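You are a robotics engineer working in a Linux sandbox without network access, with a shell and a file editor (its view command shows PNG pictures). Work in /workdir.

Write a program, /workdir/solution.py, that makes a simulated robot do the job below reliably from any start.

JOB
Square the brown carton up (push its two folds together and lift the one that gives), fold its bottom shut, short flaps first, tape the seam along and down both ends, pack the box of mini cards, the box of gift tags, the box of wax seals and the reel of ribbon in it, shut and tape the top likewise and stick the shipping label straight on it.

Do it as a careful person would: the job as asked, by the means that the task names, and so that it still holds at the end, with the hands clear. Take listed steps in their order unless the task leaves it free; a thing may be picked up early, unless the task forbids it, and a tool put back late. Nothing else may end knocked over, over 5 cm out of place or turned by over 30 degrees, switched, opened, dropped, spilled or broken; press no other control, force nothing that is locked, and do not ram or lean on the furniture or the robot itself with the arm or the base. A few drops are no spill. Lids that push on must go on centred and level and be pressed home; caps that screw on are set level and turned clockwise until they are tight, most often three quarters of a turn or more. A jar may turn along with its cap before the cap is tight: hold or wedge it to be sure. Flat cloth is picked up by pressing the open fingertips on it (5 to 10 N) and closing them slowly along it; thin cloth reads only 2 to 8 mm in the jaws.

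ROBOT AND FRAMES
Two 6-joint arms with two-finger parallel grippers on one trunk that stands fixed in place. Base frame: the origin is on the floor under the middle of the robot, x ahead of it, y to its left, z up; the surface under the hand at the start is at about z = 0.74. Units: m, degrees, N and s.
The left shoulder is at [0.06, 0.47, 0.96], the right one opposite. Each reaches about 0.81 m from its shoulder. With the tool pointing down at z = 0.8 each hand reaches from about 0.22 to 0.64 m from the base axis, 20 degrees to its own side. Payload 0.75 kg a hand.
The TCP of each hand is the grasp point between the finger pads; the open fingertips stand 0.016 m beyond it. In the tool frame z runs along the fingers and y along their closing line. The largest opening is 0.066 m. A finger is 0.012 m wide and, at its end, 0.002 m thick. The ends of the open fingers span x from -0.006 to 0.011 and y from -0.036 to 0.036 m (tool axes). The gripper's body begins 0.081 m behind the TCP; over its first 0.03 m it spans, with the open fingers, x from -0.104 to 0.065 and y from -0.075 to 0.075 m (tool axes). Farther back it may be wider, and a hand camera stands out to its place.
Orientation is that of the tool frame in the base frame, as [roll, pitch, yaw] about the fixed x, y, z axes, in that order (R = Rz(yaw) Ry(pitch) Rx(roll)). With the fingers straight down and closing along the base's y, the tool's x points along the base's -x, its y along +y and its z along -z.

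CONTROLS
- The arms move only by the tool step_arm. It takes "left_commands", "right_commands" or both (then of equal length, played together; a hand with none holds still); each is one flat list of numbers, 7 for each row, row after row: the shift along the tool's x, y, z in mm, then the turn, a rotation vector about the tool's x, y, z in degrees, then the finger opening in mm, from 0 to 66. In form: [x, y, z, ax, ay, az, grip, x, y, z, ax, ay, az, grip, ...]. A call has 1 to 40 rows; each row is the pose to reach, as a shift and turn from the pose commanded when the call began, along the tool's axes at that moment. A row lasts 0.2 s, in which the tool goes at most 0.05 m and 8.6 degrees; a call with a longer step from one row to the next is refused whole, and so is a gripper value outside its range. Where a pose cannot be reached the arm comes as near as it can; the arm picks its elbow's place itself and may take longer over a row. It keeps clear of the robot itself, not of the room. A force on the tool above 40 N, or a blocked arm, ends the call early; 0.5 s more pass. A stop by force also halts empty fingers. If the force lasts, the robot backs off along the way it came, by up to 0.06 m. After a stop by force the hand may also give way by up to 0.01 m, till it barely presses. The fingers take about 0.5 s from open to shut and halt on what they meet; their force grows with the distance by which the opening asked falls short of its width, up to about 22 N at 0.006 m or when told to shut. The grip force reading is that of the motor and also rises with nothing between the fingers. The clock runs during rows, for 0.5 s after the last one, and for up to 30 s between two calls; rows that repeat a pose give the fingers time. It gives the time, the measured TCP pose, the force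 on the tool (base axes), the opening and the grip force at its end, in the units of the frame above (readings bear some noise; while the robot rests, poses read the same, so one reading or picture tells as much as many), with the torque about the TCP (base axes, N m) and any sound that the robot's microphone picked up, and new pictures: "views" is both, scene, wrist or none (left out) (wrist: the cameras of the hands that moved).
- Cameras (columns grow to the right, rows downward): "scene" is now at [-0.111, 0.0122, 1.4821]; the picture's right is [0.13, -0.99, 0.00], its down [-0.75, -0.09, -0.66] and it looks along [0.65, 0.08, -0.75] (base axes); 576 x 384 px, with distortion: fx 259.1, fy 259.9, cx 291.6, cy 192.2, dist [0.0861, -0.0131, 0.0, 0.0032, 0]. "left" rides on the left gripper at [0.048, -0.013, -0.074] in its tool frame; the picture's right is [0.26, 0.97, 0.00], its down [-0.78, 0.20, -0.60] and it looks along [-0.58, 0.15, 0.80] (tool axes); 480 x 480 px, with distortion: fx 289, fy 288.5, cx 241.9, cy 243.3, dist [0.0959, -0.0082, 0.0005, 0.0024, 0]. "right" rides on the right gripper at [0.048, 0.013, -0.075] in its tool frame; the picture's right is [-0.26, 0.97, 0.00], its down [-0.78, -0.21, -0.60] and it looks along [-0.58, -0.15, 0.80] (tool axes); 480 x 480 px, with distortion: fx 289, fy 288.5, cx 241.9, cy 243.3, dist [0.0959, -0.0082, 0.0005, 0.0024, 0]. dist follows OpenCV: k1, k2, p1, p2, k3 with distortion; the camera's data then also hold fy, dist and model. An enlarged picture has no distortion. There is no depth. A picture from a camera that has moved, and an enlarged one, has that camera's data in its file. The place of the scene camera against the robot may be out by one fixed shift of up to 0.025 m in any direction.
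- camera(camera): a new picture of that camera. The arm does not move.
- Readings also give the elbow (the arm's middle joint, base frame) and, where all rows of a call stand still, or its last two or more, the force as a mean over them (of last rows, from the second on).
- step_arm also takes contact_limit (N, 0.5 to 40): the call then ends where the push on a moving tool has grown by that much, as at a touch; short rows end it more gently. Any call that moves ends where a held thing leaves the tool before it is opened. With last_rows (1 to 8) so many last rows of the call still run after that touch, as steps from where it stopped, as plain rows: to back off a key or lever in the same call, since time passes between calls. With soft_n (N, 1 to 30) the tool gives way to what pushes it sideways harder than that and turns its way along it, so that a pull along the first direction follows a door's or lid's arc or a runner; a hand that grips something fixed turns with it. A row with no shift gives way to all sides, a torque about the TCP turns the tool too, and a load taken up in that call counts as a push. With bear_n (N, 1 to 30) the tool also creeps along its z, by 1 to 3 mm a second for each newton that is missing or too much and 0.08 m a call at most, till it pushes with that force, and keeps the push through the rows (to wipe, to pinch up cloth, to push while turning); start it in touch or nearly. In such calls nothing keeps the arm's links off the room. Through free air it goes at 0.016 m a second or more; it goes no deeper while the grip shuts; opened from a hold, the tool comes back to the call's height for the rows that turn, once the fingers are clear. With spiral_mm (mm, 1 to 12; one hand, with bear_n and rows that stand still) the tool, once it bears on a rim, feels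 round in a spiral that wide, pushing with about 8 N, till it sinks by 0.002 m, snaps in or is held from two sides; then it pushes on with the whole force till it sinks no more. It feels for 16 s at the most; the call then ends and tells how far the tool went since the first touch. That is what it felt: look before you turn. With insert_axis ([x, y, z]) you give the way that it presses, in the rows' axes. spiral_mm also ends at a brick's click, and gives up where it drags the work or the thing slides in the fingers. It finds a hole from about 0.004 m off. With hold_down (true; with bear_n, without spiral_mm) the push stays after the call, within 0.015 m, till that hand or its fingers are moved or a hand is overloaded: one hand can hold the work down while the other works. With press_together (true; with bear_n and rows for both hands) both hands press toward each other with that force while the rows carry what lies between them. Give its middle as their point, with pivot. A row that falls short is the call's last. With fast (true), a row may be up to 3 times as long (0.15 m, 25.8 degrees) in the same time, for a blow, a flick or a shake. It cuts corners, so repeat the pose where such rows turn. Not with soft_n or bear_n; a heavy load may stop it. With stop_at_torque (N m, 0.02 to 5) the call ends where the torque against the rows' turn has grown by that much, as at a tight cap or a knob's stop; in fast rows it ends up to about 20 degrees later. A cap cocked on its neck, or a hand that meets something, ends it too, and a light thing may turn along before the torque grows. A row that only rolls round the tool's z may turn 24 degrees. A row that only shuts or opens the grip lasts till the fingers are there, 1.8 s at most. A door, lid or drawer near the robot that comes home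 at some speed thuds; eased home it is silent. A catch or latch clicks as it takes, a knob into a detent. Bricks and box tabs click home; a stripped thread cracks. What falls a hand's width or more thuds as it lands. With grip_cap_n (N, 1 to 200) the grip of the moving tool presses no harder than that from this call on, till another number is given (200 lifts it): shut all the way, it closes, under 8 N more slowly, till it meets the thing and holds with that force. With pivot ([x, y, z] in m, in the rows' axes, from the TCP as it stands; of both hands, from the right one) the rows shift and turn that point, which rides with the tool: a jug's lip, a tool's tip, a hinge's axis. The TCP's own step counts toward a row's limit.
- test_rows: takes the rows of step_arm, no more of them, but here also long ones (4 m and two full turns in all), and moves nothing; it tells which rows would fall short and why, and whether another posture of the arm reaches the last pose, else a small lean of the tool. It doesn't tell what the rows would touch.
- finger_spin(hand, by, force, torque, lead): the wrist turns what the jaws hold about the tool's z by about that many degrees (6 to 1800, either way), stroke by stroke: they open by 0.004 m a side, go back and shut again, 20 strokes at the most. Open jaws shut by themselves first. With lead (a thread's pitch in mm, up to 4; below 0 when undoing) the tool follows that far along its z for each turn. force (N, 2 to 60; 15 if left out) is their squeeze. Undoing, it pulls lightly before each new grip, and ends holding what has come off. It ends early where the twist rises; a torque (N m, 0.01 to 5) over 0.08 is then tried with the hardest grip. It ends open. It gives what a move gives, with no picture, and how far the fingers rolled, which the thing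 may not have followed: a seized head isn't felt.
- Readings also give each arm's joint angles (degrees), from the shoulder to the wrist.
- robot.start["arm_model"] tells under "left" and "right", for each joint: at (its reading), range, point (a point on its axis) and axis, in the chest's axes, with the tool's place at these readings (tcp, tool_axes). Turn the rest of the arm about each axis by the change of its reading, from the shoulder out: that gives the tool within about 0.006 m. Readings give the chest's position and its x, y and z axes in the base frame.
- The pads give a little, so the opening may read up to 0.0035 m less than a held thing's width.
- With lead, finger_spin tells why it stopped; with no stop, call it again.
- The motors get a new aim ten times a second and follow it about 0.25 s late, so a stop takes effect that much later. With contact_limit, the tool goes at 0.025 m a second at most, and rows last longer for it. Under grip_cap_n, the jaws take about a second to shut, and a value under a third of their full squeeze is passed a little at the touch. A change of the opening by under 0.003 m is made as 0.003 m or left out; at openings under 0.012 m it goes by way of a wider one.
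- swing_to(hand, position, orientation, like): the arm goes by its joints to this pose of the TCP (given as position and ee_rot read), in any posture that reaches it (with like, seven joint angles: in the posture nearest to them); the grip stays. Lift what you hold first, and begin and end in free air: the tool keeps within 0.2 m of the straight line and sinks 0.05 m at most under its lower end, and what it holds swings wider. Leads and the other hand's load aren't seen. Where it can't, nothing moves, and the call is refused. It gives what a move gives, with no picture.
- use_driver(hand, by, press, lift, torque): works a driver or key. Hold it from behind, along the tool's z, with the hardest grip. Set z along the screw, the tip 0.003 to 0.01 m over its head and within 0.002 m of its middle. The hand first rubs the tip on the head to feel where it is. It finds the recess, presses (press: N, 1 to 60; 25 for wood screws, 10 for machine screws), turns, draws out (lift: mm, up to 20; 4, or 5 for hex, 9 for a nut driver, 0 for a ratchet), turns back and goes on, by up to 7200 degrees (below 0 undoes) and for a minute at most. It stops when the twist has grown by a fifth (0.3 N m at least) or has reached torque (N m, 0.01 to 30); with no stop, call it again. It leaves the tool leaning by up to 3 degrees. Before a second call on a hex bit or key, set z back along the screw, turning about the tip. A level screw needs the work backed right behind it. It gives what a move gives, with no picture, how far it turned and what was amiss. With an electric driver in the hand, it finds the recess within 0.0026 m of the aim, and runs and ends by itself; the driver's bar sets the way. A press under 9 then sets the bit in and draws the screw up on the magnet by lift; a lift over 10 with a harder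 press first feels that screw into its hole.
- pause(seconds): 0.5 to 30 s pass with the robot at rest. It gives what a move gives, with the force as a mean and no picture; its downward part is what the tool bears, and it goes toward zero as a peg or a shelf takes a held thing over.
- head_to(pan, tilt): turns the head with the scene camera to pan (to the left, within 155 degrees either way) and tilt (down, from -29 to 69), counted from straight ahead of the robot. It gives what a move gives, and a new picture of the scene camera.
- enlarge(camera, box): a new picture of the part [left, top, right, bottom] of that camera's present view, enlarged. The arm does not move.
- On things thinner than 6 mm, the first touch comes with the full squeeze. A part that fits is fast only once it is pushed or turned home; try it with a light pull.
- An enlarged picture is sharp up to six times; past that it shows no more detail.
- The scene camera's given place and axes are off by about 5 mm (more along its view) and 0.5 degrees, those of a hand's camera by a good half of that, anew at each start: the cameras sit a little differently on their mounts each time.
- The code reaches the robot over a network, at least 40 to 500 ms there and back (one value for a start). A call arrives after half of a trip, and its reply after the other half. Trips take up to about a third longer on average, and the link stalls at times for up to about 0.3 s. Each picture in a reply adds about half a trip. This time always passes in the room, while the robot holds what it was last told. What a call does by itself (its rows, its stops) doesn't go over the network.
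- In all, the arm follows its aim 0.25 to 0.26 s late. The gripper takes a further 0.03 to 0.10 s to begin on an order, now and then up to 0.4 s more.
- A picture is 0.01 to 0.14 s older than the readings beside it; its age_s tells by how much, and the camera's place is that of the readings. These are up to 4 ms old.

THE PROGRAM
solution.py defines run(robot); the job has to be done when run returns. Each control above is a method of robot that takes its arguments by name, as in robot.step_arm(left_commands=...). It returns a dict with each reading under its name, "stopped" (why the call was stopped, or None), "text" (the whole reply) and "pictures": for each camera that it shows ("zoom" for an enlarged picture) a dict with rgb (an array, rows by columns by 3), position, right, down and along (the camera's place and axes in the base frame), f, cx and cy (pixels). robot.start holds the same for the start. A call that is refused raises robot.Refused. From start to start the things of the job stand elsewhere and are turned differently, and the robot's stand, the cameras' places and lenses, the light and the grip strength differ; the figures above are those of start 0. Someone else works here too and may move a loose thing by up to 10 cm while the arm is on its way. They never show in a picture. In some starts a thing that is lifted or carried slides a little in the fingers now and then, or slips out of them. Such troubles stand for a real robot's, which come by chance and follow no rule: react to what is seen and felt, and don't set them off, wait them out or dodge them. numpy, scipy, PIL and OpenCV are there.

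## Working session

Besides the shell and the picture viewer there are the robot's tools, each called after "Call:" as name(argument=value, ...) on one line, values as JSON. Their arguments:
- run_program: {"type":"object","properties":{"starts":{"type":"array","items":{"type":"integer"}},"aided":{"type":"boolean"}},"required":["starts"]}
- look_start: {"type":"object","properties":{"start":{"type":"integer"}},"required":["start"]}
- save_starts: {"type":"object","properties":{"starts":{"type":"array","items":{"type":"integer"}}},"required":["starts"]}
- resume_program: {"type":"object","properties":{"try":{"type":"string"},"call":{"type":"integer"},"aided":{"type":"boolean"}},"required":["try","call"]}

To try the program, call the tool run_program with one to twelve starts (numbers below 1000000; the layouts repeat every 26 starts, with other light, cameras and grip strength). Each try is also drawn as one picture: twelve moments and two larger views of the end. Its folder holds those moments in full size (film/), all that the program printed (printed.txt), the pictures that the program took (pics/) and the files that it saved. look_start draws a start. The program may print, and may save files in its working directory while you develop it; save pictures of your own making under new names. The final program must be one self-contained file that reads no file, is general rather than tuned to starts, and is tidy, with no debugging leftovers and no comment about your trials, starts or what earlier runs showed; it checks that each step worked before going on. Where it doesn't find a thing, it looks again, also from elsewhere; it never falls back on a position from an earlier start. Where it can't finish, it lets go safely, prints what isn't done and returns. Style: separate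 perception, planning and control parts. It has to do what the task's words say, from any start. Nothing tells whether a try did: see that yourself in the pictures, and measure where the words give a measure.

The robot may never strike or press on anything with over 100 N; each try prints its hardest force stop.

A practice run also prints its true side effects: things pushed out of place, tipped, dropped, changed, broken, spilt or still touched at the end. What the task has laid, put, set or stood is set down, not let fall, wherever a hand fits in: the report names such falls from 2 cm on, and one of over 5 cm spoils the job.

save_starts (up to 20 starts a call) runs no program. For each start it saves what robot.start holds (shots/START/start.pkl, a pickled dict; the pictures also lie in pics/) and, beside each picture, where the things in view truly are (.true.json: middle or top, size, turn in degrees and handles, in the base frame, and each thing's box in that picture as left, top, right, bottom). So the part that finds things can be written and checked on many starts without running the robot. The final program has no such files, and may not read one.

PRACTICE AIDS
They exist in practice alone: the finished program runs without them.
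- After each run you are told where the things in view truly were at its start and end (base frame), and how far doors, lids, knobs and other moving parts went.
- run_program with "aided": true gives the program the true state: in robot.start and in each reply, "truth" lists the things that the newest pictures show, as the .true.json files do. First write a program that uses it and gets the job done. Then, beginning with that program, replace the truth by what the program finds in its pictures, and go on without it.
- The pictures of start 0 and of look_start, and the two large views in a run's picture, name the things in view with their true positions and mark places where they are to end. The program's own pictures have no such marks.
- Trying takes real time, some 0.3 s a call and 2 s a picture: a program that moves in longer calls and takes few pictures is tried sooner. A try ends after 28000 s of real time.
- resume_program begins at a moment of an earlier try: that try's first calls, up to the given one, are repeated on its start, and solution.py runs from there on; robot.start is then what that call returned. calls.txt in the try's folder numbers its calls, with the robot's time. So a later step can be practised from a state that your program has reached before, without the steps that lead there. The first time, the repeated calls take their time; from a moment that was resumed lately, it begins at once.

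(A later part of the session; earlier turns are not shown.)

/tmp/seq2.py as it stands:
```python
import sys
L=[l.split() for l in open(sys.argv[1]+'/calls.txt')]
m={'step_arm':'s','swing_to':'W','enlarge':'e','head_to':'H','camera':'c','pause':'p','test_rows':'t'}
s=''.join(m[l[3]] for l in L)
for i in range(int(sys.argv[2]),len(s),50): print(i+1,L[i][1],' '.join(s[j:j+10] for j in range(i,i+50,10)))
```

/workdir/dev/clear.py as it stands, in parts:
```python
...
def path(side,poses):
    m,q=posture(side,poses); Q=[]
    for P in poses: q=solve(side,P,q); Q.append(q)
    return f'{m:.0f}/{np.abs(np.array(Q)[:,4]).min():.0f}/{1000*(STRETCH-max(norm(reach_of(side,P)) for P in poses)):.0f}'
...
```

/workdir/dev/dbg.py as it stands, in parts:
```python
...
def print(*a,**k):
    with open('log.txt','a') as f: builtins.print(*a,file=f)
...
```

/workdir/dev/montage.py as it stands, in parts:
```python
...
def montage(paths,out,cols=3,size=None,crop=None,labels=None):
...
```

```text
truly, at the end (base frame, m): brown carton middle [0.422, 0.001, 0.791], turned -50.0 degrees; reel of ribbon middle [0.34, -0.076, 0.792], turned 80.0 degrees; shipping label middle [0.346, -0.067, 0.843], turned 40.0 degrees; blue tape gun middle [0.431, -0.51, 0.769], turned 9.0 degrees; brown carton back top flap middle [0.341, -0.07, 0.841], turned to 90.4 degrees (shut 90.0, open 0.0); brown carton right top flap middle [0.411, -0.097, 0.835], turned to 94.4 degrees (shut 90.0, open 0.0)
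truly, parts that move: brown carton left wall turns from 90 (shut) to 0 (open) degrees: 2 at the start, 2 to 135.1 on the way, 89.3 at the end; brown carton back wall turns from 90 (shut) to 0 (open) degrees: 178 at the start, 45 to 178 on the way, 90.7 at the end; brown carton front top flap turns from 90 (shut) to 0 (open) degrees: 0 at the start, -108 to 90.8 on the way, 90.7 at the end; brown carton left top flap turns from 90 (shut) to 0 (open) degrees: 0 at the start, -66.1 to 151 on the way, 96 at the end; brown carton back top flap turns from 90 (shut) to 0 (open) degrees: 0 at the start, -107.3 to 91 on the way, 90.4 at the end; brown carton front bottom flap turns from 90 (shut) to 0 (open) degrees: 0 at the start, 0 to 91.1 on the way, 90 at the end; brown carton left bottom flap turns from 90 (shut) to 0 (open) degrees: 0 at the start, 0 to 153.7 on the way, 89.7 at the end; brown carton back bottom flap turns from 90 (shut) to 0 (open) degrees: 0 at the start, -7.5 to 90.9 on the way, 90 at the end
The carton is packed, taped and labelled.

start 132: the program ran to its end; ended at 1187 s after 627 calls; force stops 0; side effects: order gun on the floor; picture: runs/105_start132/film.png
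truly, at the start (base frame, m): brown carton middle [0.431, -0.012, 0.741], turned -78.0 degrees; box of mini cards middle [0.506, 0.183, 0.757], turned 76.0 degrees; brown carton inside top [0.387, -0.021, 0.813], turned -78.0 degrees; box of gift tags middle [0.63, 0.075, 0.754], turned 83.0 degrees; box of wax seals middle [0.334, 0.332, 0.755], turned 154.0 degrees; reel of ribbon middle [0.564, 0.314, 0.754], turned -2.0 degrees; shipping label middle [0.729, -0.285, 0.815], turned -64.0 degrees; brown carton front bottom flap middle [0.347, -0.03, 0.741], turned to 0.0 degrees (shut 90.0, open 0.0); brown carton back bottom flap middle [0.377, -0.167, 0.75], turned to 0.0 degrees (shut 90.0, open 0.0); brown carton left bottom flap middle [0.344, 0.0, 0.747], turned to 0.0 degrees (shut 90.0, open 0.0); brown carton back wall middle [0.461, -0.148, 0.75], turned to 178.0 degrees (shut 90.0, open 0.0); brown carton left wall middle [0.424, 0.018, 0.747], turned to 2.0 degrees (shut 90.0, open 0.0); brown carton front top flap middle [0.514, 0.007, 0.741], turned to 0.0 degrees (shut 90.0, open 0.0); brown carton left top flap middle [0.504, 0.035, 0.747], turned to 0.0 degrees (shut 90.0, open 0.0); brown carton back top flap middle [0.544, -0.13, 0.75], turned to 0.0 degrees (shut 90.0, open 0.0); blue tape gun middle [0.466, -0.328, 0.769], turned 13.0 degrees
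truly, at the end (base frame, m): brown carton middle [0.425, -0.003, 0.791], turned -49.0 degrees; reel of ribbon middle [0.351, -0.081, 0.792], turned -110.0 degrees; shipping label middle [0.34, -0.072, 0.843], turned 43.0 degrees; brown carton back top flap middle [0.346, -0.078, 0.841], turned to 90.2 degrees (shut 90.0, open 0.0); brown carton right top flap middle [0.415, -0.103, 0.837], turned to 90.7 degrees (shut 90.0, open 0.0); pack of tissue paper middle [0.535, 0.45, 0.748], turned 2.0 degrees; brown carton back wall middle [0.32, -0.101, 0.791], turned to 92.0 degrees (shut 90.0, open 0.0)
truly, parts that move: brown carton front bottom flap turns from 90 (shut) to 0 (open) degrees: 0 at the start, 0 to 90.6 on the way, 90 at the end; brown carton back bottom flap turns from 90 (shut) to 0 (open) degrees: 0 at the start, -8.4 to 90.5 on the way, 90 at the end; brown carton left bottom flap turns from 90 (shut) to 0 (open) degrees: 0 at the start, 0 to 154.1 on the way, 89.7 at the end; brown carton back wall turns from 90 (shut) to 0 (open) degrees: 178 at the start, 45 to 178 on the way, 92 at the end; brown carton left wall turns from 90 (shut) to 0 (open) degrees: 2 at the start, 2 to 135 on the way, 88 at the end; brown carton front top flap turns from 90 (shut) to 0 (open) degrees: 0 at the start, -109.8 to 90.5 on the way, 90.4 at the end; brown carton left top flap turns from 90 (shut) to 0 (open) degrees: 0 at the start, -66.2 to 152.6 on the way, 92.5 at the end; brown carton back top flap turns from 90 (shut) to 0 (open) degrees: 0 at the start, -111.9 to 90.6 on the way, 90.2 at the end
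Trying again, as the flap is not between the fingers.
The tape gun has not been put back well, as an arm was stopped: stopped in row 5 (right hand): the held thing left the tool.
The carton is packed, taped and labelled.

start 133: the program ran to its end; ended at 1258 s after 647 calls; force stops 0; side effects: none; picture: runs/105_start133/film.png
truly, at the start (base frame, m): brown carton middle [0.387, -0.062, 0.741], turned -58.0 degrees; box of mini cards middle [0.629, -0.114, 0.757], turned -98.0 degrees; brown carton inside top [0.349, -0.086, 0.813], turned -58.0 degrees; box of gift tags middle [0.316, 0.131, 0.754], turned -94.0 degrees; box of wax seals middle [0.459, 0.201, 0.755], turned -14.0 degrees; reel of ribbon middle [0.507, 0.106, 0.754], turned 3.0 degrees; shipping label middle [0.685, -0.349, 0.815], turned -103.0 degrees; brown carton back bottom flap middle [0.389, -0.226, 0.75], turned to 0.0 degrees (shut 90.0, open 0.0); brown carton back wall middle [0.462, -0.181, 0.75], turned to 178.0 degrees (shut 90.0, open 0.0); brown carton front bottom flap middle [0.315, -0.108, 0.741], turned to 0.0 degrees (shut 90.0, open 0.0); brown carton back top flap middle [0.534, -0.135, 0.75], turned to 0.0 degrees (shut 90.0, open 0.0); brown carton left bottom flap middle [0.302, -0.08, 0.747], turned to 0.0 degrees (shut 90.0, open 0.0); brown carton left wall middle [0.371, -0.037, 0.747], turned to 2.0 degrees (shut 90.0, open 0.0); brown carton left top flap middle [0.44, 0.007, 0.747], turned to 0.0 degrees (shut 90.0, open 0.0); brown carton front top flap middle [0.459, -0.017, 0.741], turned to 0.0 degrees (shut 90.0, open 0.0); blue tape gun middle [0.512, -0.514, 0.769], turned -1.0 degrees
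truly, at the end (base frame, m): brown carton middle [0.503, 0.066, 0.791], turned -58.0 degrees; box of gift tags middle [0.468, -0.008, 0.76], turned -147.0 degrees; box of wax seals middle [0.477, 0.047, 0.792], turned 33.0 degrees; reel of ribbon middle [0.422, 0.007, 0.791], turned 156.0 degrees; shipping label middle [0.685, -0.349, 0.815], turned -103.0 degrees; blue tape gun middle [0.508, -0.524, 0.769], turned 0.0 degrees
truly, parts that move: brown carton back bottom flap turns from 90 (shut) to 0 (open) degrees: 0 at the start, -9.8 to 90.4 on the way, 90.1 at the end; brown carton back wall turns from 90 (shut) to 0 (open) degrees: 178 at the start, 45 to 178 on the way, 92.5 at the end; brown carton front bottom flap turns from 90 (shut) to 0 (open) degrees: 0 at the start, 0 to 90.5 on the way, 89.9 at the end; brown carton back top flap turns from 90 (shut) to 0 (open) degrees: 0 at the start, -105.9 to 2.6 on the way, -22.3 at the end; brown carton left bottom flap turns from 90 (shut) to 0 (open) degrees: 0 at the start, 0 to 155.5 on the way, 89.7 at the end; brown carton left wall turns from 90 (shut) to 0 (open) degrees: 2 at the start, 2 to 135 on the way, 87.5 at the end; brown carton left top flap turns from 90 (shut) to 0 (open) degrees: 0 at the start, -64.1 to 145.9 on the way, 88.6 at the end; brown carton front top flap turns from 90 (shut) to 0 (open) degrees: 0 at the start, -106.9 to 90.3 on the way, 46.8 at the end
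Trying again, as the carton is not as it should be.
Trying again, as the carton is not as it should be.
Trying again, as the carton is not as it should be.
Stopped (the carton is not as it should be). Not done: shutting and taping the top, labelling.

start 134: the program ran to its end; ended at 1511 s after 732 calls; force stops 0; side effects: none; picture: runs/105_start134/film.png
truly, at the start (base frame, m): brown carton middle [0.36, -0.062, 0.741], turned -78.0 degrees; box of mini cards middle [0.35, 0.122, 0.757], turned -110.0 degrees; brown carton inside top [0.317, -0.072, 0.813], turned -78.0 degrees; box of gift tags middle [0.534, 0.011, 0.754], turned -109.0 degrees; box of wax seals middle [0.411, 0.257, 0.755], turned -23.0 degrees; reel of ribbon middle [0.468, 0.152, 0.754], turned 36.0 degrees; shipping label middle [0.605, -0.26, 0.815], turned -87.0 degrees; brown carton back wall middle [0.39, -0.199, 0.75], turned to 178.0 degrees (shut 90.0, open 0.0); brown carton back top flap middle [0.474, -0.181, 0.75], turned to 0.0 degrees (shut 90.0, open 0.0); brown carton back bottom flap middle [0.307, -0.217, 0.75], turned to 0.0 degrees (shut 90.0, open 0.0); brown carton left wall middle [0.354, -0.033, 0.747], turned to 2.0 degrees (shut 90.0, open 0.0); brown carton front top flap middle [0.443, -0.044, 0.741], turned to 0.0 degrees (shut 90.0, open 0.0); brown carton front bottom flap middle [0.277, -0.081, 0.741], turned to 0.0 degrees (shut 90.0, open 0.0); brown carton left top flap middle [0.434, -0.015, 0.747], turned to 0.0 degrees (shut 90.0, open 0.0); brown carton left bottom flap middle [0.273, -0.051, 0.747], turned to 0.0 degrees (shut 90.0, open 0.0); label feeder middle [0.638, -0.258, 0.777], turned -87.0 degrees
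truly, at the end (base frame, m): brown carton middle [0.428, -0.006, 0.791], turned -49.0 degrees; reel of ribbon middle [0.354, -0.082, 0.791], turned -104.0 degrees; shipping label middle [0.351, -0.077, 0.843], turned 42.0 degrees; brown carton back top flap middle [0.351, -0.081, 0.841], turned to 90.1 degrees (shut 90.0, open 0.0); blue tape gun middle [0.512, -0.471, 0.769], turned 4.0 degrees; brown carton right top flap middle [0.418, -0.106, 0.838], turned to 90.0 degrees (shut 90.0, open 0.0); brown carton back wall middle [0.324, -0.105, 0.791], turned to 92.5 degrees (shut 90.0, open 0.0); pack of tissue paper middle [0.535, 0.4, 0.748], turned 2.0 degrees
truly, parts that move: brown carton back wall turns from 90 (shut) to 0 (open) degrees: 178 at the start, 45 to 178 on the way, 92.5 at the end; brown carton back top flap turns from 90 (shut) to 0 (open) degrees: 0 at the start, -106.5 to 90.4 on the way, 90.1 at the end; brown carton back bottom flap turns from 90 (shut) to 0 (open) degrees: 0 at the start, -9.5 to 90.4 on the way, 90 at the end; brown carton left wall turns from 90 (shut) to 0 (open) degrees: 2 at the start, 2 to 135 on the way, 87.5 at the end; brown carton front top flap turns from 90 (shut) to 0 (open) degrees: 0 at the start, -103.8 to 90.4 on the way, 90.3 at the end; brown carton front bottom flap turns from 90 (shut) to 0 (open) degrees: 0 at the start, 0 to 90.4 on the way, 90 at the end; brown carton left top flap turns from 90 (shut) to 0 (open) degrees: 0 at the start, -64.3 to 148.4 on the way, 90 at the end; brown carton left bottom flap turns from 90 (shut) to 0 (open) degrees: 0 at the start, 0 to 153.6 on the way, 89.7 at the end
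Trying again, as the flap is not between the fingers.
Trying again, as the flap is not between the fingers.
Trying again, as the flap is not between the fingers.
The carton is packed, taped and labelled.

start 135: the program ran to its end; ended at 1250 s after 695 calls; force stops 0; side effects: none; picture: runs/105_start135/film.png
truly, at the start (base frame, m): brown carton middle [0.365, -0.058, 0.741], turned -94.0 degrees; box of mini cards middle [0.387, 0.143, 0.757], turned -2.0 degrees; brown carton inside top [0.32, -0.055, 0.813], turned -94.0 degrees; box of gift tags middle [0.351, 0.258, 0.754], turned 112.0 degrees; box of wax seals middle [0.589, 0.007, 0.755], turned -1.0 degrees; reel of ribbon middle [0.568, 0.216, 0.754], turned 12.0 degrees; shipping label middle [0.636, -0.348, 0.815], turned -68.0 degrees; brown carton back wall middle [0.356, -0.198, 0.75], turned to 178.0 degrees (shut 90.0, open 0.0); brown carton left wall middle [0.367, -0.028, 0.747], turned to 2.0 degrees (shut 90.0, open 0.0); brown carton back bottom flap middle [0.271, -0.192, 0.75], turned to 0.0 degrees (shut 90.0, open 0.0); brown carton front bottom flap middle [0.28, -0.052, 0.741], turned to 0.0 degrees (shut 90.0, open 0.0); brown carton left bottom flap middle [0.285, -0.023, 0.747], turned to 0.0 degrees (shut 90.0, open 0.0); brown carton back top flap middle [0.441, -0.203, 0.75], turned to 0.0 degrees (shut 90.0, open 0.0); brown carton front top flap middle [0.45, -0.063, 0.741], turned to 0.0 degrees (shut 90.0, open 0.0); brown carton left top flap middle [0.449, -0.033, 0.747], turned to 0.0 degrees (shut 90.0, open 0.0); blue tape gun middle [0.411, -0.404, 0.769], turned 1.0 degrees
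truly, at the end (base frame, m): brown carton middle [0.432, -0.015, 0.791], turned -49.0 degrees; reel of ribbon middle [0.358, -0.088, 0.791], turned -95.0 degrees; shipping label middle [0.345, -0.083, 0.843], turned 43.0 degrees; blue tape gun middle [0.404, -0.41, 0.769], turned 1.0 degrees; pack of tissue paper middle [0.485, 0.4, 0.748], turned 2.0 degrees; brown carton back top flap middle [0.351, -0.086, 0.841], turned to 90.4 degrees (shut 90.0, open 0.0); brown carton right top flap middle [0.422, -0.112, 0.834], turned to 96.9 degrees (shut 90.0, open 0.0); brown carton back wall middle [0.324, -0.109, 0.791], turned to 89.7 degrees (shut 90.0, open 0.0)
truly, parts that move: brown carton back wall turns from 90 (shut) to 0 (open) degrees: 178 at the start, 45 to 178 on the way, 89.7 at the end; brown carton left wall turns from 90 (shut) to 0 (open) degrees: 2 at the start, 2 to 135 on the way, 90.3 at the end; brown carton back bottom flap turns from 90 (shut) to 0 (open) degrees: 0 at the start, -7.5 to 90.8 on the way, 90 at the end; brown carton front bottom flap turns from 90 (shut) to 0 (open) degrees: 0 at the start, 0 to 90.8 on the way, 90 at the end; brown carton left bottom flap turns from 90 (shut) to 0 (open) degrees: 0 at the start, 0 to 155.4 on the way, 89.7 at the end; brown carton back top flap turns from 90 (shut) to 0 (open) degrees: 0 at the start, -109.2 to 90.9 on the way, 90.4 at the end; brown carton front top flap turns from 90 (shut) to 0 (open) degrees: 0 at the start, -104.6 to 91.1 on the way, 90.8 at the end; brown carton left top flap turns from 90 (shut) to 0 (open) degrees: 0 at the start, -62.5 to 146.5 on the way, 95.5 at the end
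The carton is packed, taped and labelled.

start 136: the program ran to its end; ended at 624 s after 368 calls; force stops 0; side effects: none; picture: runs/105_start136/film.png
truly, at the start (base frame, m): box of mini cards middle [0.584, 0.3, 0.757], turned -97.0 degrees; brown carton inside top [0.421, -0.024, 0.813], turned 100.0 degrees; box of gift tags middle [0.339, 0.309, 0.754], turned 127.0 degrees; box of wax seals middle [0.467, 0.273, 0.755], turned -109.0 degrees; reel of ribbon middle [0.545, 0.146, 0.754], turned 2.0 degrees; shipping label middle [0.499, -0.265, 0.815], turned -79.0 degrees; brown carton back wall middle [0.352, 0.106, 0.75], turned to 178.0 degrees (shut 90.0, open 0.0); brown carton back bottom flap middle [0.436, 0.121, 0.75], turned to 0.0 degrees (shut 90.0, open 0.0); brown carton back top flap middle [0.268, 0.091, 0.75], turned to 0.0 degrees (shut 90.0, open 0.0); brown carton left top flap middle [0.301, -0.076, 0.747], turned to 0.0 degrees (shut 90.0, open 0.0); brown carton front top flap middle [0.293, -0.047, 0.741], turned to 0.0 degrees (shut 90.0, open 0.0); brown carton left wall middle [0.382, -0.062, 0.747], turned to 2.0 degrees (shut 90.0, open 0.0); brown carton left bottom flap middle [0.463, -0.047, 0.747], turned to 0.0 degrees (shut 90.0, open 0.0); brown carton front bottom flap middle [0.461, -0.017, 0.741], turned to 0.0 degrees (shut 90.0, open 0.0); pack of tissue paper middle [0.485, 0.45, 0.748], turned 2.0 degrees; label feeder middle [0.531, -0.258, 0.777], turned -79.0 degrees
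truly, at the end (base frame, m): brown carton middle [0.377, -0.032, 0.741], turned 100.0 degrees; box of mini cards middle [0.584, 0.3, 0.757], turned -97.0 degrees; brown carton inside top [0.421, -0.024, 0.813], turned 100.0 degrees; box of gift tags middle [0.339, 0.309, 0.754], turned 127.0 degrees; box of wax seals middle [0.278, 0.422, 0.755], turned 91.0 degrees; reel of ribbon middle [0.545, 0.146, 0.754], turned 2.0 degrees; shipping label middle [0.499, -0.265, 0.815], turned -79.0 degrees; blue tape gun middle [0.459, -0.416, 0.769], turned 5.0 degrees; pack of tissue paper middle [0.485, 0.45, 0.748], turned 2.0 degrees; pack of backing boards middle [0.45, -0.595, 0.749], turned -2.0 degrees
truly, parts that move: brown carton back wall turns from 90 (shut) to 0 (open) degrees: 178 at the start, 178 to 178 on the way, 178 at the end; brown carton back bottom flap turns from 90 (shut) to 0 (open) degrees: 0 at the start, 0 to 0 on the way, 0 at the end; brown carton back top flap turns from 90 (shut) to 0 (open) degrees: 0 at the start, 0 to 0 on the way, 0 at the end; brown carton left top flap turns from 90 (shut) to 0 (open) degrees: 0 at the start, 0 to 0 on the way, 0 at the end; brown carton front top flap turns from 90 (shut) to 0 (open) degrees: 0 at the start, 0 to 0 on the way, 0 at the end; brown carton left wall turns from 90 (shut) to 0 (open) degrees: 2 at the start, 2 to 2 on the way, 2 at the end; brown carton left bottom flap turns from 90 (shut) to 0 (open) degrees: 0 at the start, 0 to 0 on the way, 0 at the end; brown carton front bottom flap turns from 90 (shut) to 0 (open) degrees: 0 at the start, 0 to 0 on the way, 0 at the end
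Trying again, as the box of wax seals is not to be seen.
Trying again, as the box of wax seals is not to be seen.
Trying again, as the box of wax seals is not to be seen.
Trying again, as the box of wax seals is not to be seen.
Trying again, as the box of wax seals is not to be seen.
Trying again, as the box of wax seals is not to be seen.
Trying again, as the box of wax seals is not to be seen.
Trying again, as the box of wax seals is not to be seen.
Trying again, as the box of wax seals is not to be seen.
Stopped (the box of wax seals is not to be seen). Not done: squaring the carton, folding the short bottom flaps, shutting and taping the bottom, turning the carton upright, packing, folding the short top flaps, shutting and taping the top, labelling.

start 137: the program ran to its end; ended at 1085 s after 609 calls; force stops 0; side effects: none; picture: runs/105_start137/film.png
truly, at the start (base frame, m): brown carton middle [0.356, 0.004, 0.741], turned -72.0 degrees; box of mini cards middle [0.376, 0.352, 0.757], turned -80.0 degrees; brown carton inside top [0.314, -0.01, 0.813], turned -72.0 degrees; box of gift tags middle [0.461, 0.294, 0.754], turned -86.0 degrees; box of wax seals middle [0.586, 0.317, 0.755], turned 143.0 degrees; reel of ribbon middle [0.383, 0.209, 0.754], turned 164.0 degrees; shipping label middle [0.673, -0.206, 0.815], turned -83.0 degrees; brown carton left bottom flap middle [0.269, 0.007, 0.747], turned to 0.0 degrees (shut 90.0, open 0.0); brown carton front bottom flap middle [0.275, -0.023, 0.741], turned to 0.0 degrees (shut 90.0, open 0.0); brown carton left wall middle [0.346, 0.033, 0.747], turned to 2.0 degrees (shut 90.0, open 0.0); pack of tissue paper middle [0.485, 0.5, 0.748], turned 2.0 degrees;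 brown carton back bottom flap middle [0.319, -0.155, 0.75], turned to 0.0 degrees (shut 90.0, open 0.0); brown carton back wall middle [0.4, -0.128, 0.75], turned to 178.0 degrees (shut 90.0, open 0.0); brown carton left top flap middle [0.424, 0.059, 0.747], turned to 0.0 degrees (shut 90.0, open 0.0); brown carton front top flap middle [0.437, 0.032, 0.741], turned to 0.0 degrees (shut 90.0, open 0.0); brown carton back top flap middle [0.481, -0.101, 0.75], turned to 0.0 degrees (shut 90.0, open 0.0)
truly, at the end (base frame, m): brown carton middle [0.417, 0.004, 0.791], turned -50.0 degrees; reel of ribbon middle [0.34, -0.068, 0.792], turned 86.0 degrees; shipping label middle [0.333, -0.068, 0.843], turned 41.0 degrees; blue tape gun middle [0.404, -0.324, 0.769], turned 5.0 degrees; pack of backing boards middle [0.45, -0.545, 0.749], turned -2.0 degrees; pack of tissue paper middle [0.485, 0.5, 0.748], turned 2.0 degrees; brown carton back top flap middle [0.339, -0.07, 0.841], turned to 90.1 degrees (shut 90.0, open 0.0); brown carton right top flap middle [0.406, -0.096, 0.836], turned to 93.1 degrees (shut 90.0, open 0.0)
truly, parts that move: brown carton left bottom flap turns from 90 (shut) to 0 (open) degrees: 0 at the start, 0 to 151.1 on the way, 89.7 at the end; brown carton front bottom flap turns from 90 (shut) to 0 (open) degrees: 0 at the start, 0 to 90.4 on the way, 90.1 at the end; brown carton left wall turns from 90 (shut) to 0 (open) degrees: 2 at the start, 2 to 135 on the way, 87.2 at the end; brown carton back bottom flap turns from 90 (shut) to 0 (open) degrees: 0 at the start, -8.5 to 90.4 on the way, 90 at the end; brown carton back wall turns from 90 (shut) to 0 (open) degrees: 178 at the start, 45 to 178 on the way, 92.8 at the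 end; brown carton left top flap turns from 90 (shut) to 0 (open) degrees: 0 at the start, -65.4 to 151.5 on the way, 91.5 at the end; brown carton front top flap turns from 90 (shut) to 0 (open) degrees: 0 at the start, -106.2 to 90.4 on the way, 90.3 at the end; brown carton back top flap turns from 90 (shut) to 0 (open) degrees: 0 at the start, -96.5 to 90.4 on the way, 90.1 at the end
The carton is packed, taped and labelled.

start 138: the program ran to its end; ended at 1152 s after 621 calls; force stops 0; side effects: none; picture: runs/105_start138/film.png
truly, at the start (base frame, m): brown carton middle [0.44, -0.05, 0.741], turned -90.0 degrees; box of mini cards middle [0.468, 0.119, 0.757], turned -113.0 degrees; brown carton inside top [0.395, -0.05, 0.813], turned -90.0 degrees; box of gift tags middle [0.343, 0.236, 0.754], turned -122.0 degrees; box of wax seals middle [0.499, 0.228, 0.755], turned -17.0 degrees; reel of ribbon middle [0.606, 0.195, 0.754], turned 108.0 degrees; shipping label middle [0.648, -0.32, 0.815], turned -90.0 degrees; brown carton back bottom flap middle [0.355, -0.19, 0.75], turned to 0.0 degrees (shut 90.0, open 0.0); brown carton left bottom flap middle [0.358, -0.02, 0.747], turned to 0.0 degrees (shut 90.0, open 0.0); brown carton left wall middle [0.44, -0.02, 0.747], turned to 2.0 degrees (shut 90.0, open 0.0); brown carton front bottom flap middle [0.355, -0.05, 0.741], turned to 0.0 degrees (shut 90.0, open 0.0); brown carton back wall middle [0.44, -0.19, 0.75], turned to 178.0 degrees (shut 90.0, open 0.0); brown carton left top flap middle [0.522, -0.02, 0.747], turned to 0.0 degrees (shut 90.0, open 0.0); brown carton front top flap middle [0.525, -0.05, 0.741], turned to 0.0 degrees (shut 90.0, open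 0.0); brown carton back top flap middle [0.525, -0.19, 0.75], turned to 0.0 degrees (shut 90.0, open 0.0); pack of tissue paper middle [0.535, 0.4, 0.748], turned 2.0 degrees
truly, at the end (base frame, m): brown carton middle [0.422, 0.004, 0.791], turned -48.0 degrees; reel of ribbon middle [0.352, -0.073, 0.791], turned -1.0 degrees; shipping label middle [0.339, -0.067, 0.843], turned 43.0 degrees; blue tape gun middle [0.466, -0.474, 0.769], turned 12.0 degrees; brown carton back top flap middle [0.347, -0.073, 0.841], turned to 90.0 degrees (shut 90.0, open 0.0); pack of tissue paper middle [0.535, 0.4, 0.748], turned 2.0 degrees; brown carton right top flap middle [0.414, -0.097, 0.838], turned to 90.1 degrees (shut 90.0, open 0.0)
truly, parts that move: brown carton back bottom flap turns from 90 (shut) to 0 (open) degrees: 0 at the start, -10.1 to 90.4 on the way, 90 at the end; brown carton left bottom flap turns from 90 (shut) to 0 (open) degrees: 0 at the start, 0 to 154.7 on the way, 89.7 at the end; brown carton left wall turns from 90 (shut) to 0 (open) degrees: 2 at the start, 2 to 135 on the way, 87.2 at the end; brown carton front bottom flap turns from 90 (shut) to 0 (open) degrees: 0 at the start, 0 to 90.4 on the way, 90.1 at the end; brown carton back wall turns from 90 (shut) to 0 (open) degrees: 178 at the start, 45 to 178 on the way, 92.8 at the end; brown carton left top flap turns from 90 (shut) to 0 (open) degrees: 0 at the start, -64.3 to 151.7 on the way, 91.1 at the end; brown carton front top flap turns from 90 (shut) to 0 (open) degrees: 0 at the start, -104 to 90.4 on the way, 90.3 at the end; brown carton back top flap turns from 90 (shut) to 0 (open) degrees: 0 at the start, -112.4 to 90.4 on the way, 90 at the end
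Trying again, as an arm was stopped: stopped in row 5 (left hand): the held thing left the tool.
The carton is packed, taped and labelled.

start 139: the program ran to its end; ended at 1234 s after 599 calls; force stops 0; side effects: none; picture: runs/105_start139/film.png
truly, at the start (base frame, m): brown carton middle [0.472, 0.007, 0.741], turned -80.0 degrees; box of mini cards middle [0.378, 0.234, 0.757], turned -88.0 degrees; brown carton inside top [0.428, 0.0, 0.813], turned -80.0 degrees; box of gift tags middle [0.469, 0.346, 0.754], turned -128.0 degrees; box of wax seals middle [0.37, 0.419, 0.755], turned 40.0 degrees; reel of ribbon middle [0.664, 0.202, 0.754], turned 37.0 degrees; shipping label middle [0.69, -0.204, 0.815], turned -83.0 degrees; brown carton front bottom flap middle [0.388, -0.007, 0.741], turned to 0.0 degrees (shut 90.0, open 0.0); brown carton left bottom flap middle [0.386, 0.023, 0.747], turned to 0.0 degrees (shut 90.0, open 0.0); brown carton back bottom flap middle [0.412, -0.145, 0.75], turned to 0.0 degrees (shut 90.0, open 0.0); brown carton left wall middle [0.466, 0.037, 0.747], turned to 2.0 degrees (shut 90.0, open 0.0); brown carton back wall middle [0.496, -0.13, 0.75], turned to 178.0 degrees (shut 90.0, open 0.0); brown carton left top flap middle [0.547, 0.051, 0.747], turned to 0.0 degrees (shut 90.0, open 0.0); brown carton front top flap middle [0.556, 0.022, 0.741], turned to 0.0 degrees (shut 90.0, open 0.0); brown carton back top flap middle [0.58, -0.115, 0.75], turned to 0.0 degrees (shut 90.0, open 0.0); blue tape gun middle [0.491, -0.357, 0.769], turned 5.0 degrees
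truly, at the end (base frame, m): brown carton middle [0.431, 0.006, 0.791], turned -51.0 degrees; reel of ribbon middle [0.35, -0.068, 0.792], turned -69.0 degrees; shipping label middle [0.35, -0.063, 0.843], turned 40.0 degrees; blue tape gun middle [0.487, -0.362, 0.769], turned 6.0 degrees; brown carton back top flap middle [0.351, -0.066, 0.841], turned to 90.0 degrees (shut 90.0, open 0.0); brown carton right top flap middle [0.418, -0.093, 0.838], turned to 90.0 degrees (shut 90.0, open 0.0)
truly, parts that move: brown carton front bottom flap turns from 90 (shut) to 0 (open) degrees: 0 at the start, 0 to 90.6 on the way, 90 at the end; brown carton left bottom flap turns from 90 (shut) to 0 (open) degrees: 0 at the start, 0 to 155.3 on the way, 89.7 at the end; brown carton back bottom flap turns from 90 (shut) to 0 (open) degrees: 0 at the start, -8.7 to 90.4 on the way, 90 at the end; brown carton left wall turns from 90 (shut) to 0 (open) degrees: 2 at the start, 2 to 135 on the way, 87.8 at the end; brown carton back wall turns from 90 (shut) to 0 (open) degrees: 178 at the start, 45 to 178 on the way, 92.2 at the end; brown carton left top flap turns from 90 (shut) to 0 (open) degrees: 0 at the start, -70.6 to 149 on the way, 90 at the end; brown carton front top flap turns from 90 (shut) to 0 (open) degrees: 0 at the start, -107.6 to 90.4 on the way, 90.3 at the end; brown carton back top flap turns from 90 (shut) to 0 (open) degrees: 0 at the start, -112.1 to 90.4 on the way, 90 at the end
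The carton is packed, taped and labelled.
```

```bash
cd /workdir; cat dev/montage.py; for s in 132 133 136; do ls runs/105_start$s/pics | grep png | tail -22 | tr '\n' ' '; echo; done; python3 /tmp/seq2.py runs/105_start132 450; python3 /tmp/seq2.py runs/105_start133 500
```

```text
import sys
from PIL import Image, ImageDraw
def montage(paths,out,cols=3,size=None,crop=None,labels=None):
    ims=[Image.open(p).convert('RGB') for p in paths]
    if crop: ims=[i.crop(crop) for i in ims]
    if size: ims=[i.resize(size,Image.LANCZOS) for i in ims]
    w=max(i.width for i in ims);h=max(i.height for i in ims)
    rows=(len(ims)+cols-1)//cols
    M=Image.new('RGB',(w*cols,h*rows))
    for k,i in enumerate(ims):
        M.paste(i,((k%cols)*w,(k//cols)*h))
        ImageDraw.Draw(M).text(((k%cols)*w+3,(k//cols)*h+3),labels[k] if labels else paths[k][-28:],fill=(255,255,0))
    M.save(out)
if __name__=='__main__':
    montage(sys.argv[3:],sys.argv[1],int(sys.argv[2]))
574_zoom.png 575_scene.png 576_zoom.png 581_zoom.png 586_zoom.png 588_zoom.png 590_zoom.png 616_zoom.png 621_zoom.png 622_zoom.png 625_right.png 627_zoom.png 628_scene.png 629_zoom.png 630_scene.png 631_zoom.png 632_scene.png 633_zoom.png 636_right.png 640_right.png 673_zoom.png 674_zoom.png 
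537_zoom.png 552_zoom.png 553_zoom.png 569_zoom.png 577_zoom.png 587_zoom.png 590_zoom.png 606_zoom.png 614_zoom.png 622_zoom.png 625_zoom.png 626_scene.png 627_zoom.png 642_zoom.png 650_zoom.png 659_zoom.png 662_zoom.png 663_scene.png 664_zoom.png 679_zoom.png 686_zoom.png 694_zoom.png 
348_scene.png 349_zoom.png 350_zoom.png 353_left.png 357_left.png 361_left.png 366_right.png 370_left.png 372_scene.png 373_zoom.png 374_scene.png 375_zoom.png 376_scene.png 377_zoom.png 378_scene.png 379_zoom.png 380_zoom.png 383_left.png 387_left.png 391_left.png 396_right.png 400_left.png 
451 838.3 ssssssWeWW ssssssWWeW ssssssspss WeWsssssss sspssWeeWs
501 943.6 Wsssssssss WWeWWsssss essssssWeH eWsssessss esesesssss
551 1025.9 ssssssssss ssssssssse ssWWeeWscW eHeHeHeWsc WWscWWssss
601 1130.8 ssssssssWs sssssssssW ssssWee  
501 965.8 spssWeeWWs WssssssssW WeWWsssses sssssssWes WeWsWsssss
551 1069.7 ssssWWeWWs ssssesssss sWesWeHeWs Wsssssssss WWeWWsssss
601 1166.0 essssssWes WeHeWsWsss ssssssWWeW Wssssessss ssWesW
```

```bash
cd /workdir; python3 - <<'E'
import sys; sys.path.insert(0,'dev')
from montage import montage
d='runs/105_start132/pics/'
montage([d+n+'.png' for n in '581_zoom 586_zoom 588_zoom 590_zoom 616_zoom 621_zoom'.split()],'out/a.png',3,size=(520,400))
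d='runs/105_start133/pics/'
montage([d+n+'.png' for n in '552_zoom 569_zoom 577_zoom 587_zoom 590_zoom 606_zoom 614_zoom 622_zoom 625_zoom 627_zoom 642_zoom 694_zoom'.split()],'out/b.png',4,size=(420,330))
E
awk 'NR>=565 && NR<=576 {printf "%s:%s:%s ", $1,$2,$4}' runs/105_start132/calls.txt
```

```text
565:1062.5:step_arm 566:1064.8:step_arm 567:1070.8:step_arm 568:1074.7:step_arm 569:1079.2:step_arm 570:1079.4:enlarge 571:1081.9:step_arm 572:1083.6:step_arm 573:1085.9:swing_to 574:1087.5:swing_to 575:1087.7:enlarge 576:1088.3:enlarge 
```

View /workdir/out/a.png

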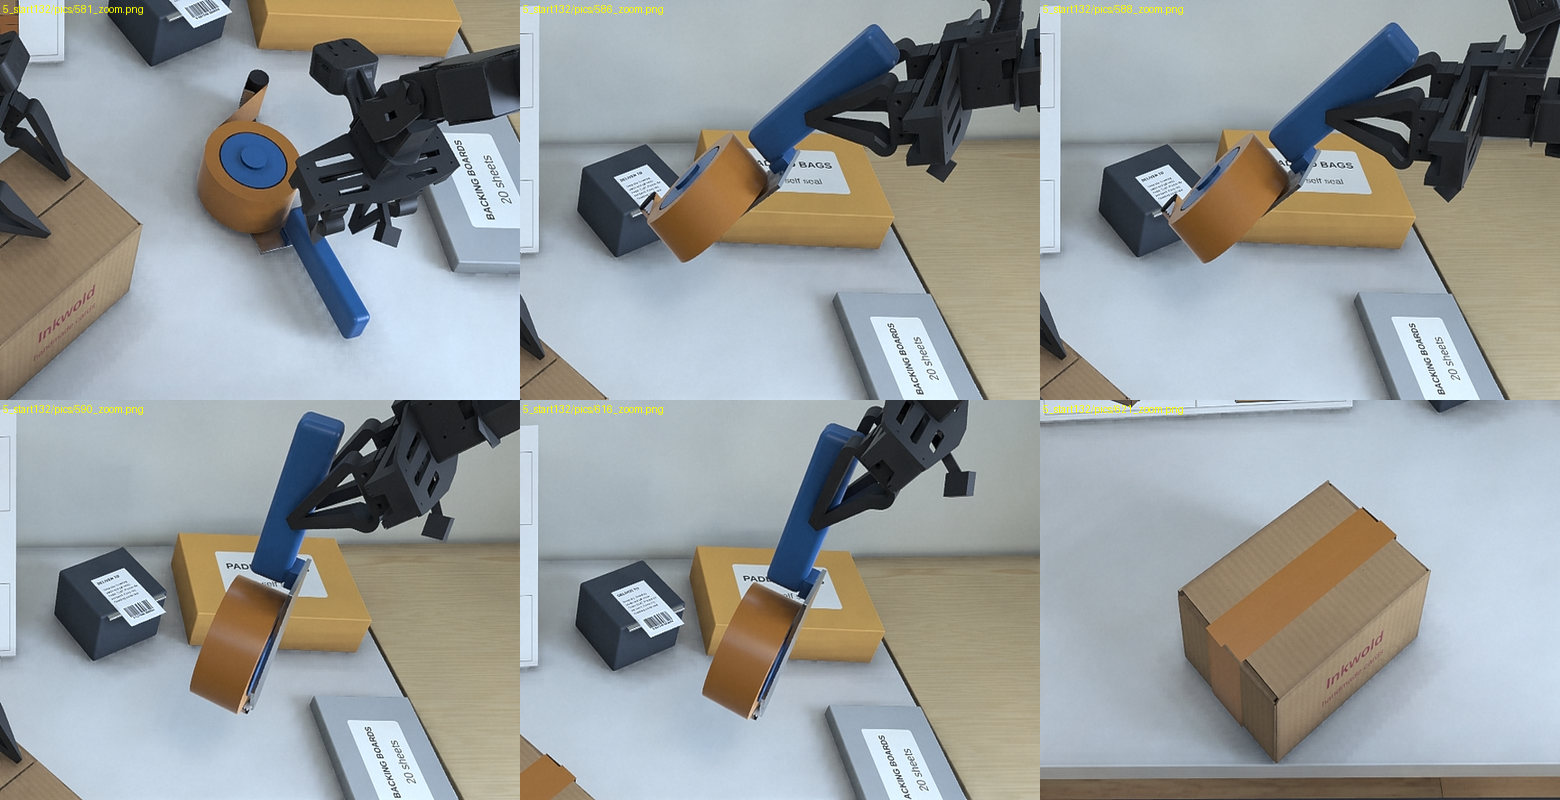

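View /workdir/out/b.png

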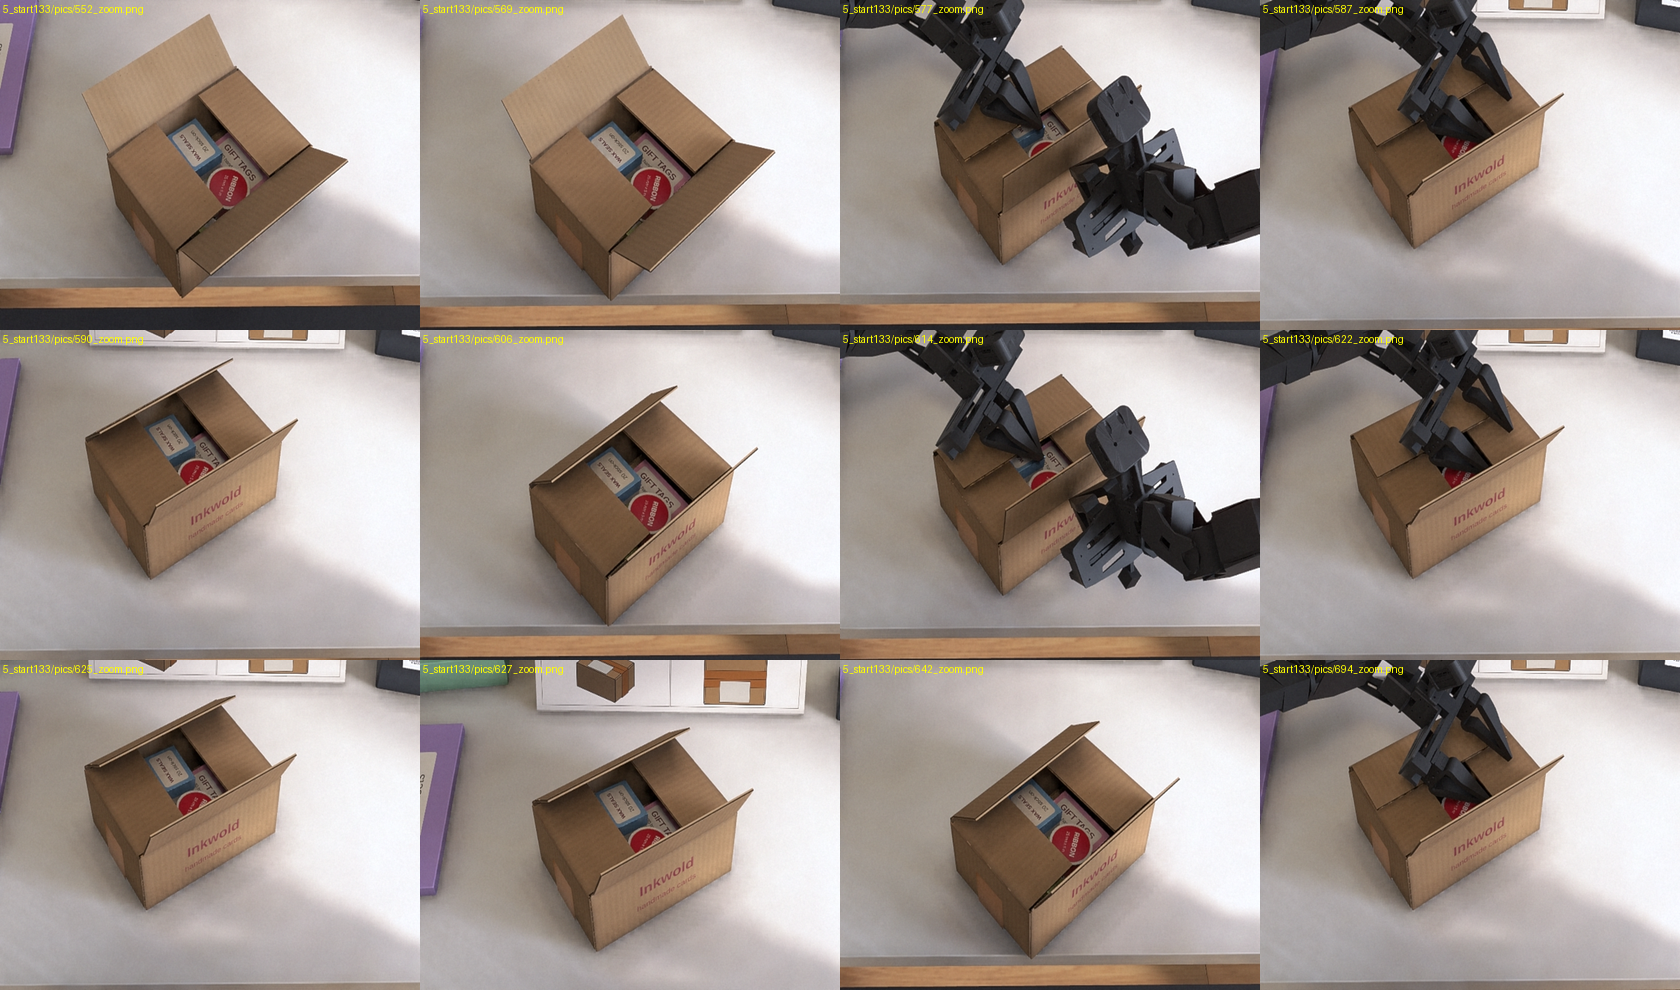

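```bash
cd /workdir; grep -n "def note" -A14 dev/dbg.py; grep -h "lying\|standing" runs/099_start80/log.txt | cut -c1-210 | head -30; sed -n 1,8p dev/find.py
```

```text
98:def note(J,tag,x,share,more=''):
99-    g=J.rig
100-    try:
101-        C,w=true_carton(g); T=g.fresh; t=f3(T['brown carton']['centre'][:2] if tag=='lying' else C.p[:2])+[round(yaw_of(C),1),w]
102-        t+=[f"{k.split()[2][0]}{k.split()[3][0]}={v['now']}" for k,v in sorted(T.items()) if 'flap' in k and abs(v['now'])>2]
103-    except Exception as e: t=[]
104-    print(f'#{g.n}',tag,f3(x[:2]),np.round(x[2:],1).tolist(),round(share,2),more or '','TRUE',*t)
105-
106-def true_gun(g,guess):
107-    t=g.fresh['blue tape gun']; c=np.array(t['centre']); h=np.array(t['handles'][0]); tilt=t.get('tilt') or 0
108-    def f(x):
109-        R=from_rotvec(x)@guess.R
110-        return np.concatenate([(R@HANDLE-(h-c))/0.0005,[(np.degrees(np.arccos(np.clip(R[2,2],-1,1)))-tilt)/0.4],x/15])
111-    return Pose(c,from_rotvec(least_squares(f,np.zeros(3)).x)@guess.R)
112-def gun_note(g,tag,psi=40):
#119 lying [0.3894, 0.0588] [-97.2, 1.9] 0.95  TRUE 0.396 0.053 -98.0 2.0
#129 lying [0.3947, 0.067] [-97.2, 14.4] 0.57 [0.54, 0.57, 0.45, 0.41] TRUE 0.4 0.064 -97.6 2.0
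#134 lying [0.3938, 0.063] [-96.1, 1.9] 1.0  TRUE
#145 lying [0.394, 0.0629] [-96.0, 1.7] 0.98  TRUE 0.401 0.057 -96.9 2.0
#157 lying [0.4009, 0.0721] [-95.9, 33.0] 0.89 [0.3, 0.88, 0.89, 0.89] TRUE 0.405 0.066 -96.3 35.0
#162 lying [0.3997, 0.0722] [-95.8, 62.0] 0.79 [0.78, 0.79] TRUE 0.405 0.065 -96.3 64.3
#167 lying [0.401, 0.0756] [-96.2, 91.7] 0.62 [0.62, 0.61] TRUE 0.405 0.07 -96.3 93.6
#172 lying [0.3922, 0.044] [-94.7, 135.2] 0.88 [0.88, 0.88] TRUE 0.397 0.038 -95.1 135.0
#174 lying [0.3922, 0.0451] [-94.8, 135.3] 0.83 [0.83, 0.83] TRUE 0.397 0.04 -95.1 135.0
#179 lying [0.3897, 0.046] [-95.2, 92.4] 0.96 [0.96, 0.96] TRUE 0.395 0.041 -95.7 91.8
#194 standing [0.3576, -0.0406] [-51.2, 89.3, 0.0, -0.1, -0.6, 1.3] 0.78  TRUE 0.361 -0.0455 -51.5 90.0
#195 standing [0.358, -0.0409] [-51.2, 89.0, 0.0, 0.1, 0.8, 1.7] 0.81  TRUE 0.361 -0.0455 -51.5 90.0
#205 standing [0.3584, -0.042] [-50.8, 90.2, 0.0, 44.7, -0.7, 45.0] 0.83 [0.83, 0.61] TRUE 0.3621 -0.0467 -51.5 89.8 lb=46.8 rb=45.6
#217 standing [0.3524, -0.0348] [-50.5, 90.2, 0.5, 44.5, -0.8, 93.9] 0.8 [0.8, 0.8] TRUE 0.3559 -0.0385 -51.1 89.6 lb=89.0 rb=45.4
#231 standing [0.3577, -0.0389] [-49.0, 91.3, 0.8, 91.6, -0.5, 94.8] 0.75 [0.75, 0.7] TRUE 0.3605 -0.0429 -49.5 88.5 rb=93.8
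#232 standing [0.3577, -0.0388] [-49.0, 91.4, 0.9, 91.7, -0.6, 94.9] 0.76  TRUE 0.3605 -0.0429 -49.5 88.5 rb=93.8
#240 standing [0.3551, -0.0355] [-48.9, 92.8, 85.7, 92.0, 85.6, 92.0] 0.44  TRUE 0.3584 -0.0414 -50.7 87.2 bb=87.2 fb=90.3 ft=3.8 lb=90.1 rb=93.7
#246 standing [0.3567, -0.0351] [-50.0, 91.6, 90.2, 92.0, 89.9, 92.0] 0.63  TRUE 0.3594 -0.0404 -50.7 87.2 bb=88.5 fb=90.4 lb=90.1 rb=93.7
#295 standing [0.3567, -0.0337] [-49.5, 92.5, 90.0, 92.0, 89.9, 92.0] 0.66 [0.66, 0.57] TRUE 0.3614 -0.0383 -50.7 87.3 fb=90.2 lb=90.8 rb=93.7
#301 standing [0.3566, -0.0337] [-49.5, 92.5, 90.0, 92.0, 89.8, 92.0] 0.66  TRUE 0.3614 -0.0383 -50.7 87.3 fb=90.2 lb=90.8 rb=93.7
#316 standing [0.3687, -0.0053] [-89.7, 93.5, 89.7, 92.0, 89.8, 91.9] 0.63  TRUE 0.3734 -0.0093 -90.0 87.3 lb=90.4 rb=93.6
#330 standing [0.3682, -0.0039] [-90.8, 87.1, -1.3, -1.0, 0.8, 0.7] 0.67  TRUE
#331 standing [0.368, -0.0038] [-90.9, 86.9, -1.7, -1.0, 4.0, 0.7] 0.7  TRUE
#346 standing [0.3499, -0.0012] [-51.7, 87.7, -1.3, 0.4, 1.4, 1.2] 0.79  TRUE
#357 standing [0.3484, 0.0011] [-52.9, 88.4, -1.2, -30.7, -0.4, -29.8] 0.8 [0.8, 0.69] TRUE
#358 standing [0.3482, 0.0011] [-52.9, 88.4, -1.4, -29.9, -0.4, -29.4] 0.8  TRUE
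#369 standing [0.3461, -0.0018] [-53.9, 87.3, -53.4, -29.4, -57.4, -30.3] 0.77 [0.77, 0.52] TRUE
#370 standing [0.3462, -0.0018] [-54.0, 87.2, -52.5, -28.3, -57.5, -30.2] 0.77  TRUE
#391 standing [0.3462, -0.0018] [-54.0, 87.1, -52.3, -28.1, -57.5, -30.3] 0.78  TRUE
#414 standing [0.3438, 0.0013] [-53.9, 87.1, -51.8, -28.3, -57.5, -30.2] 0.73  TRUE
GOODS = {  # size, inset of the top's coloured border, hue, least colour strength
    'box of mini cards': (vec(0.095, 0.056, 0.034), 0.0078, 27, 0.16),
    'box of gift tags': (vec(0.085, 0.046, 0.028), 0.0065, -54, 0.12),
    'box of wax seals': (vec(0.060, 0.050, 0.030), 0.0060, 178, 0.16),
    'reel of ribbon': (vec(0.054, 0.054, 0.028), 0.0035, -36, 0.55)}
REEL = 'reel of ribbon'
ROLL, HANDLE, ROLLER = vec(0.036, 0.0075, 0), vec(-0.089, -0.019, 0), vec(0.1415, -0.0505, 0)
GUN_HEIGHT, FEEDER_TOP = TABLE + 0.029, TABLE + 0.075
```

```bash
cd /workdir; python3 - <<'E'
from PIL import Image
import sys; sys.path.insert(0,'dev')
from montage import montage
d='runs/105_start133/pics/'
print(Image.open(d+'569_zoom.png').size)
montage([d+'569_zoom.png',d+'606_zoom.png'],'out/a.png',2,size=(960,720))
d='runs/105_start136/pics/'
montage([d+n+'.png' for n in '378_scene 379_zoom 383_left 387_left 391_left 400_left'.split()],'out/b.png',3,size=(560,440))
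E
```

```text
(576, 384)
```

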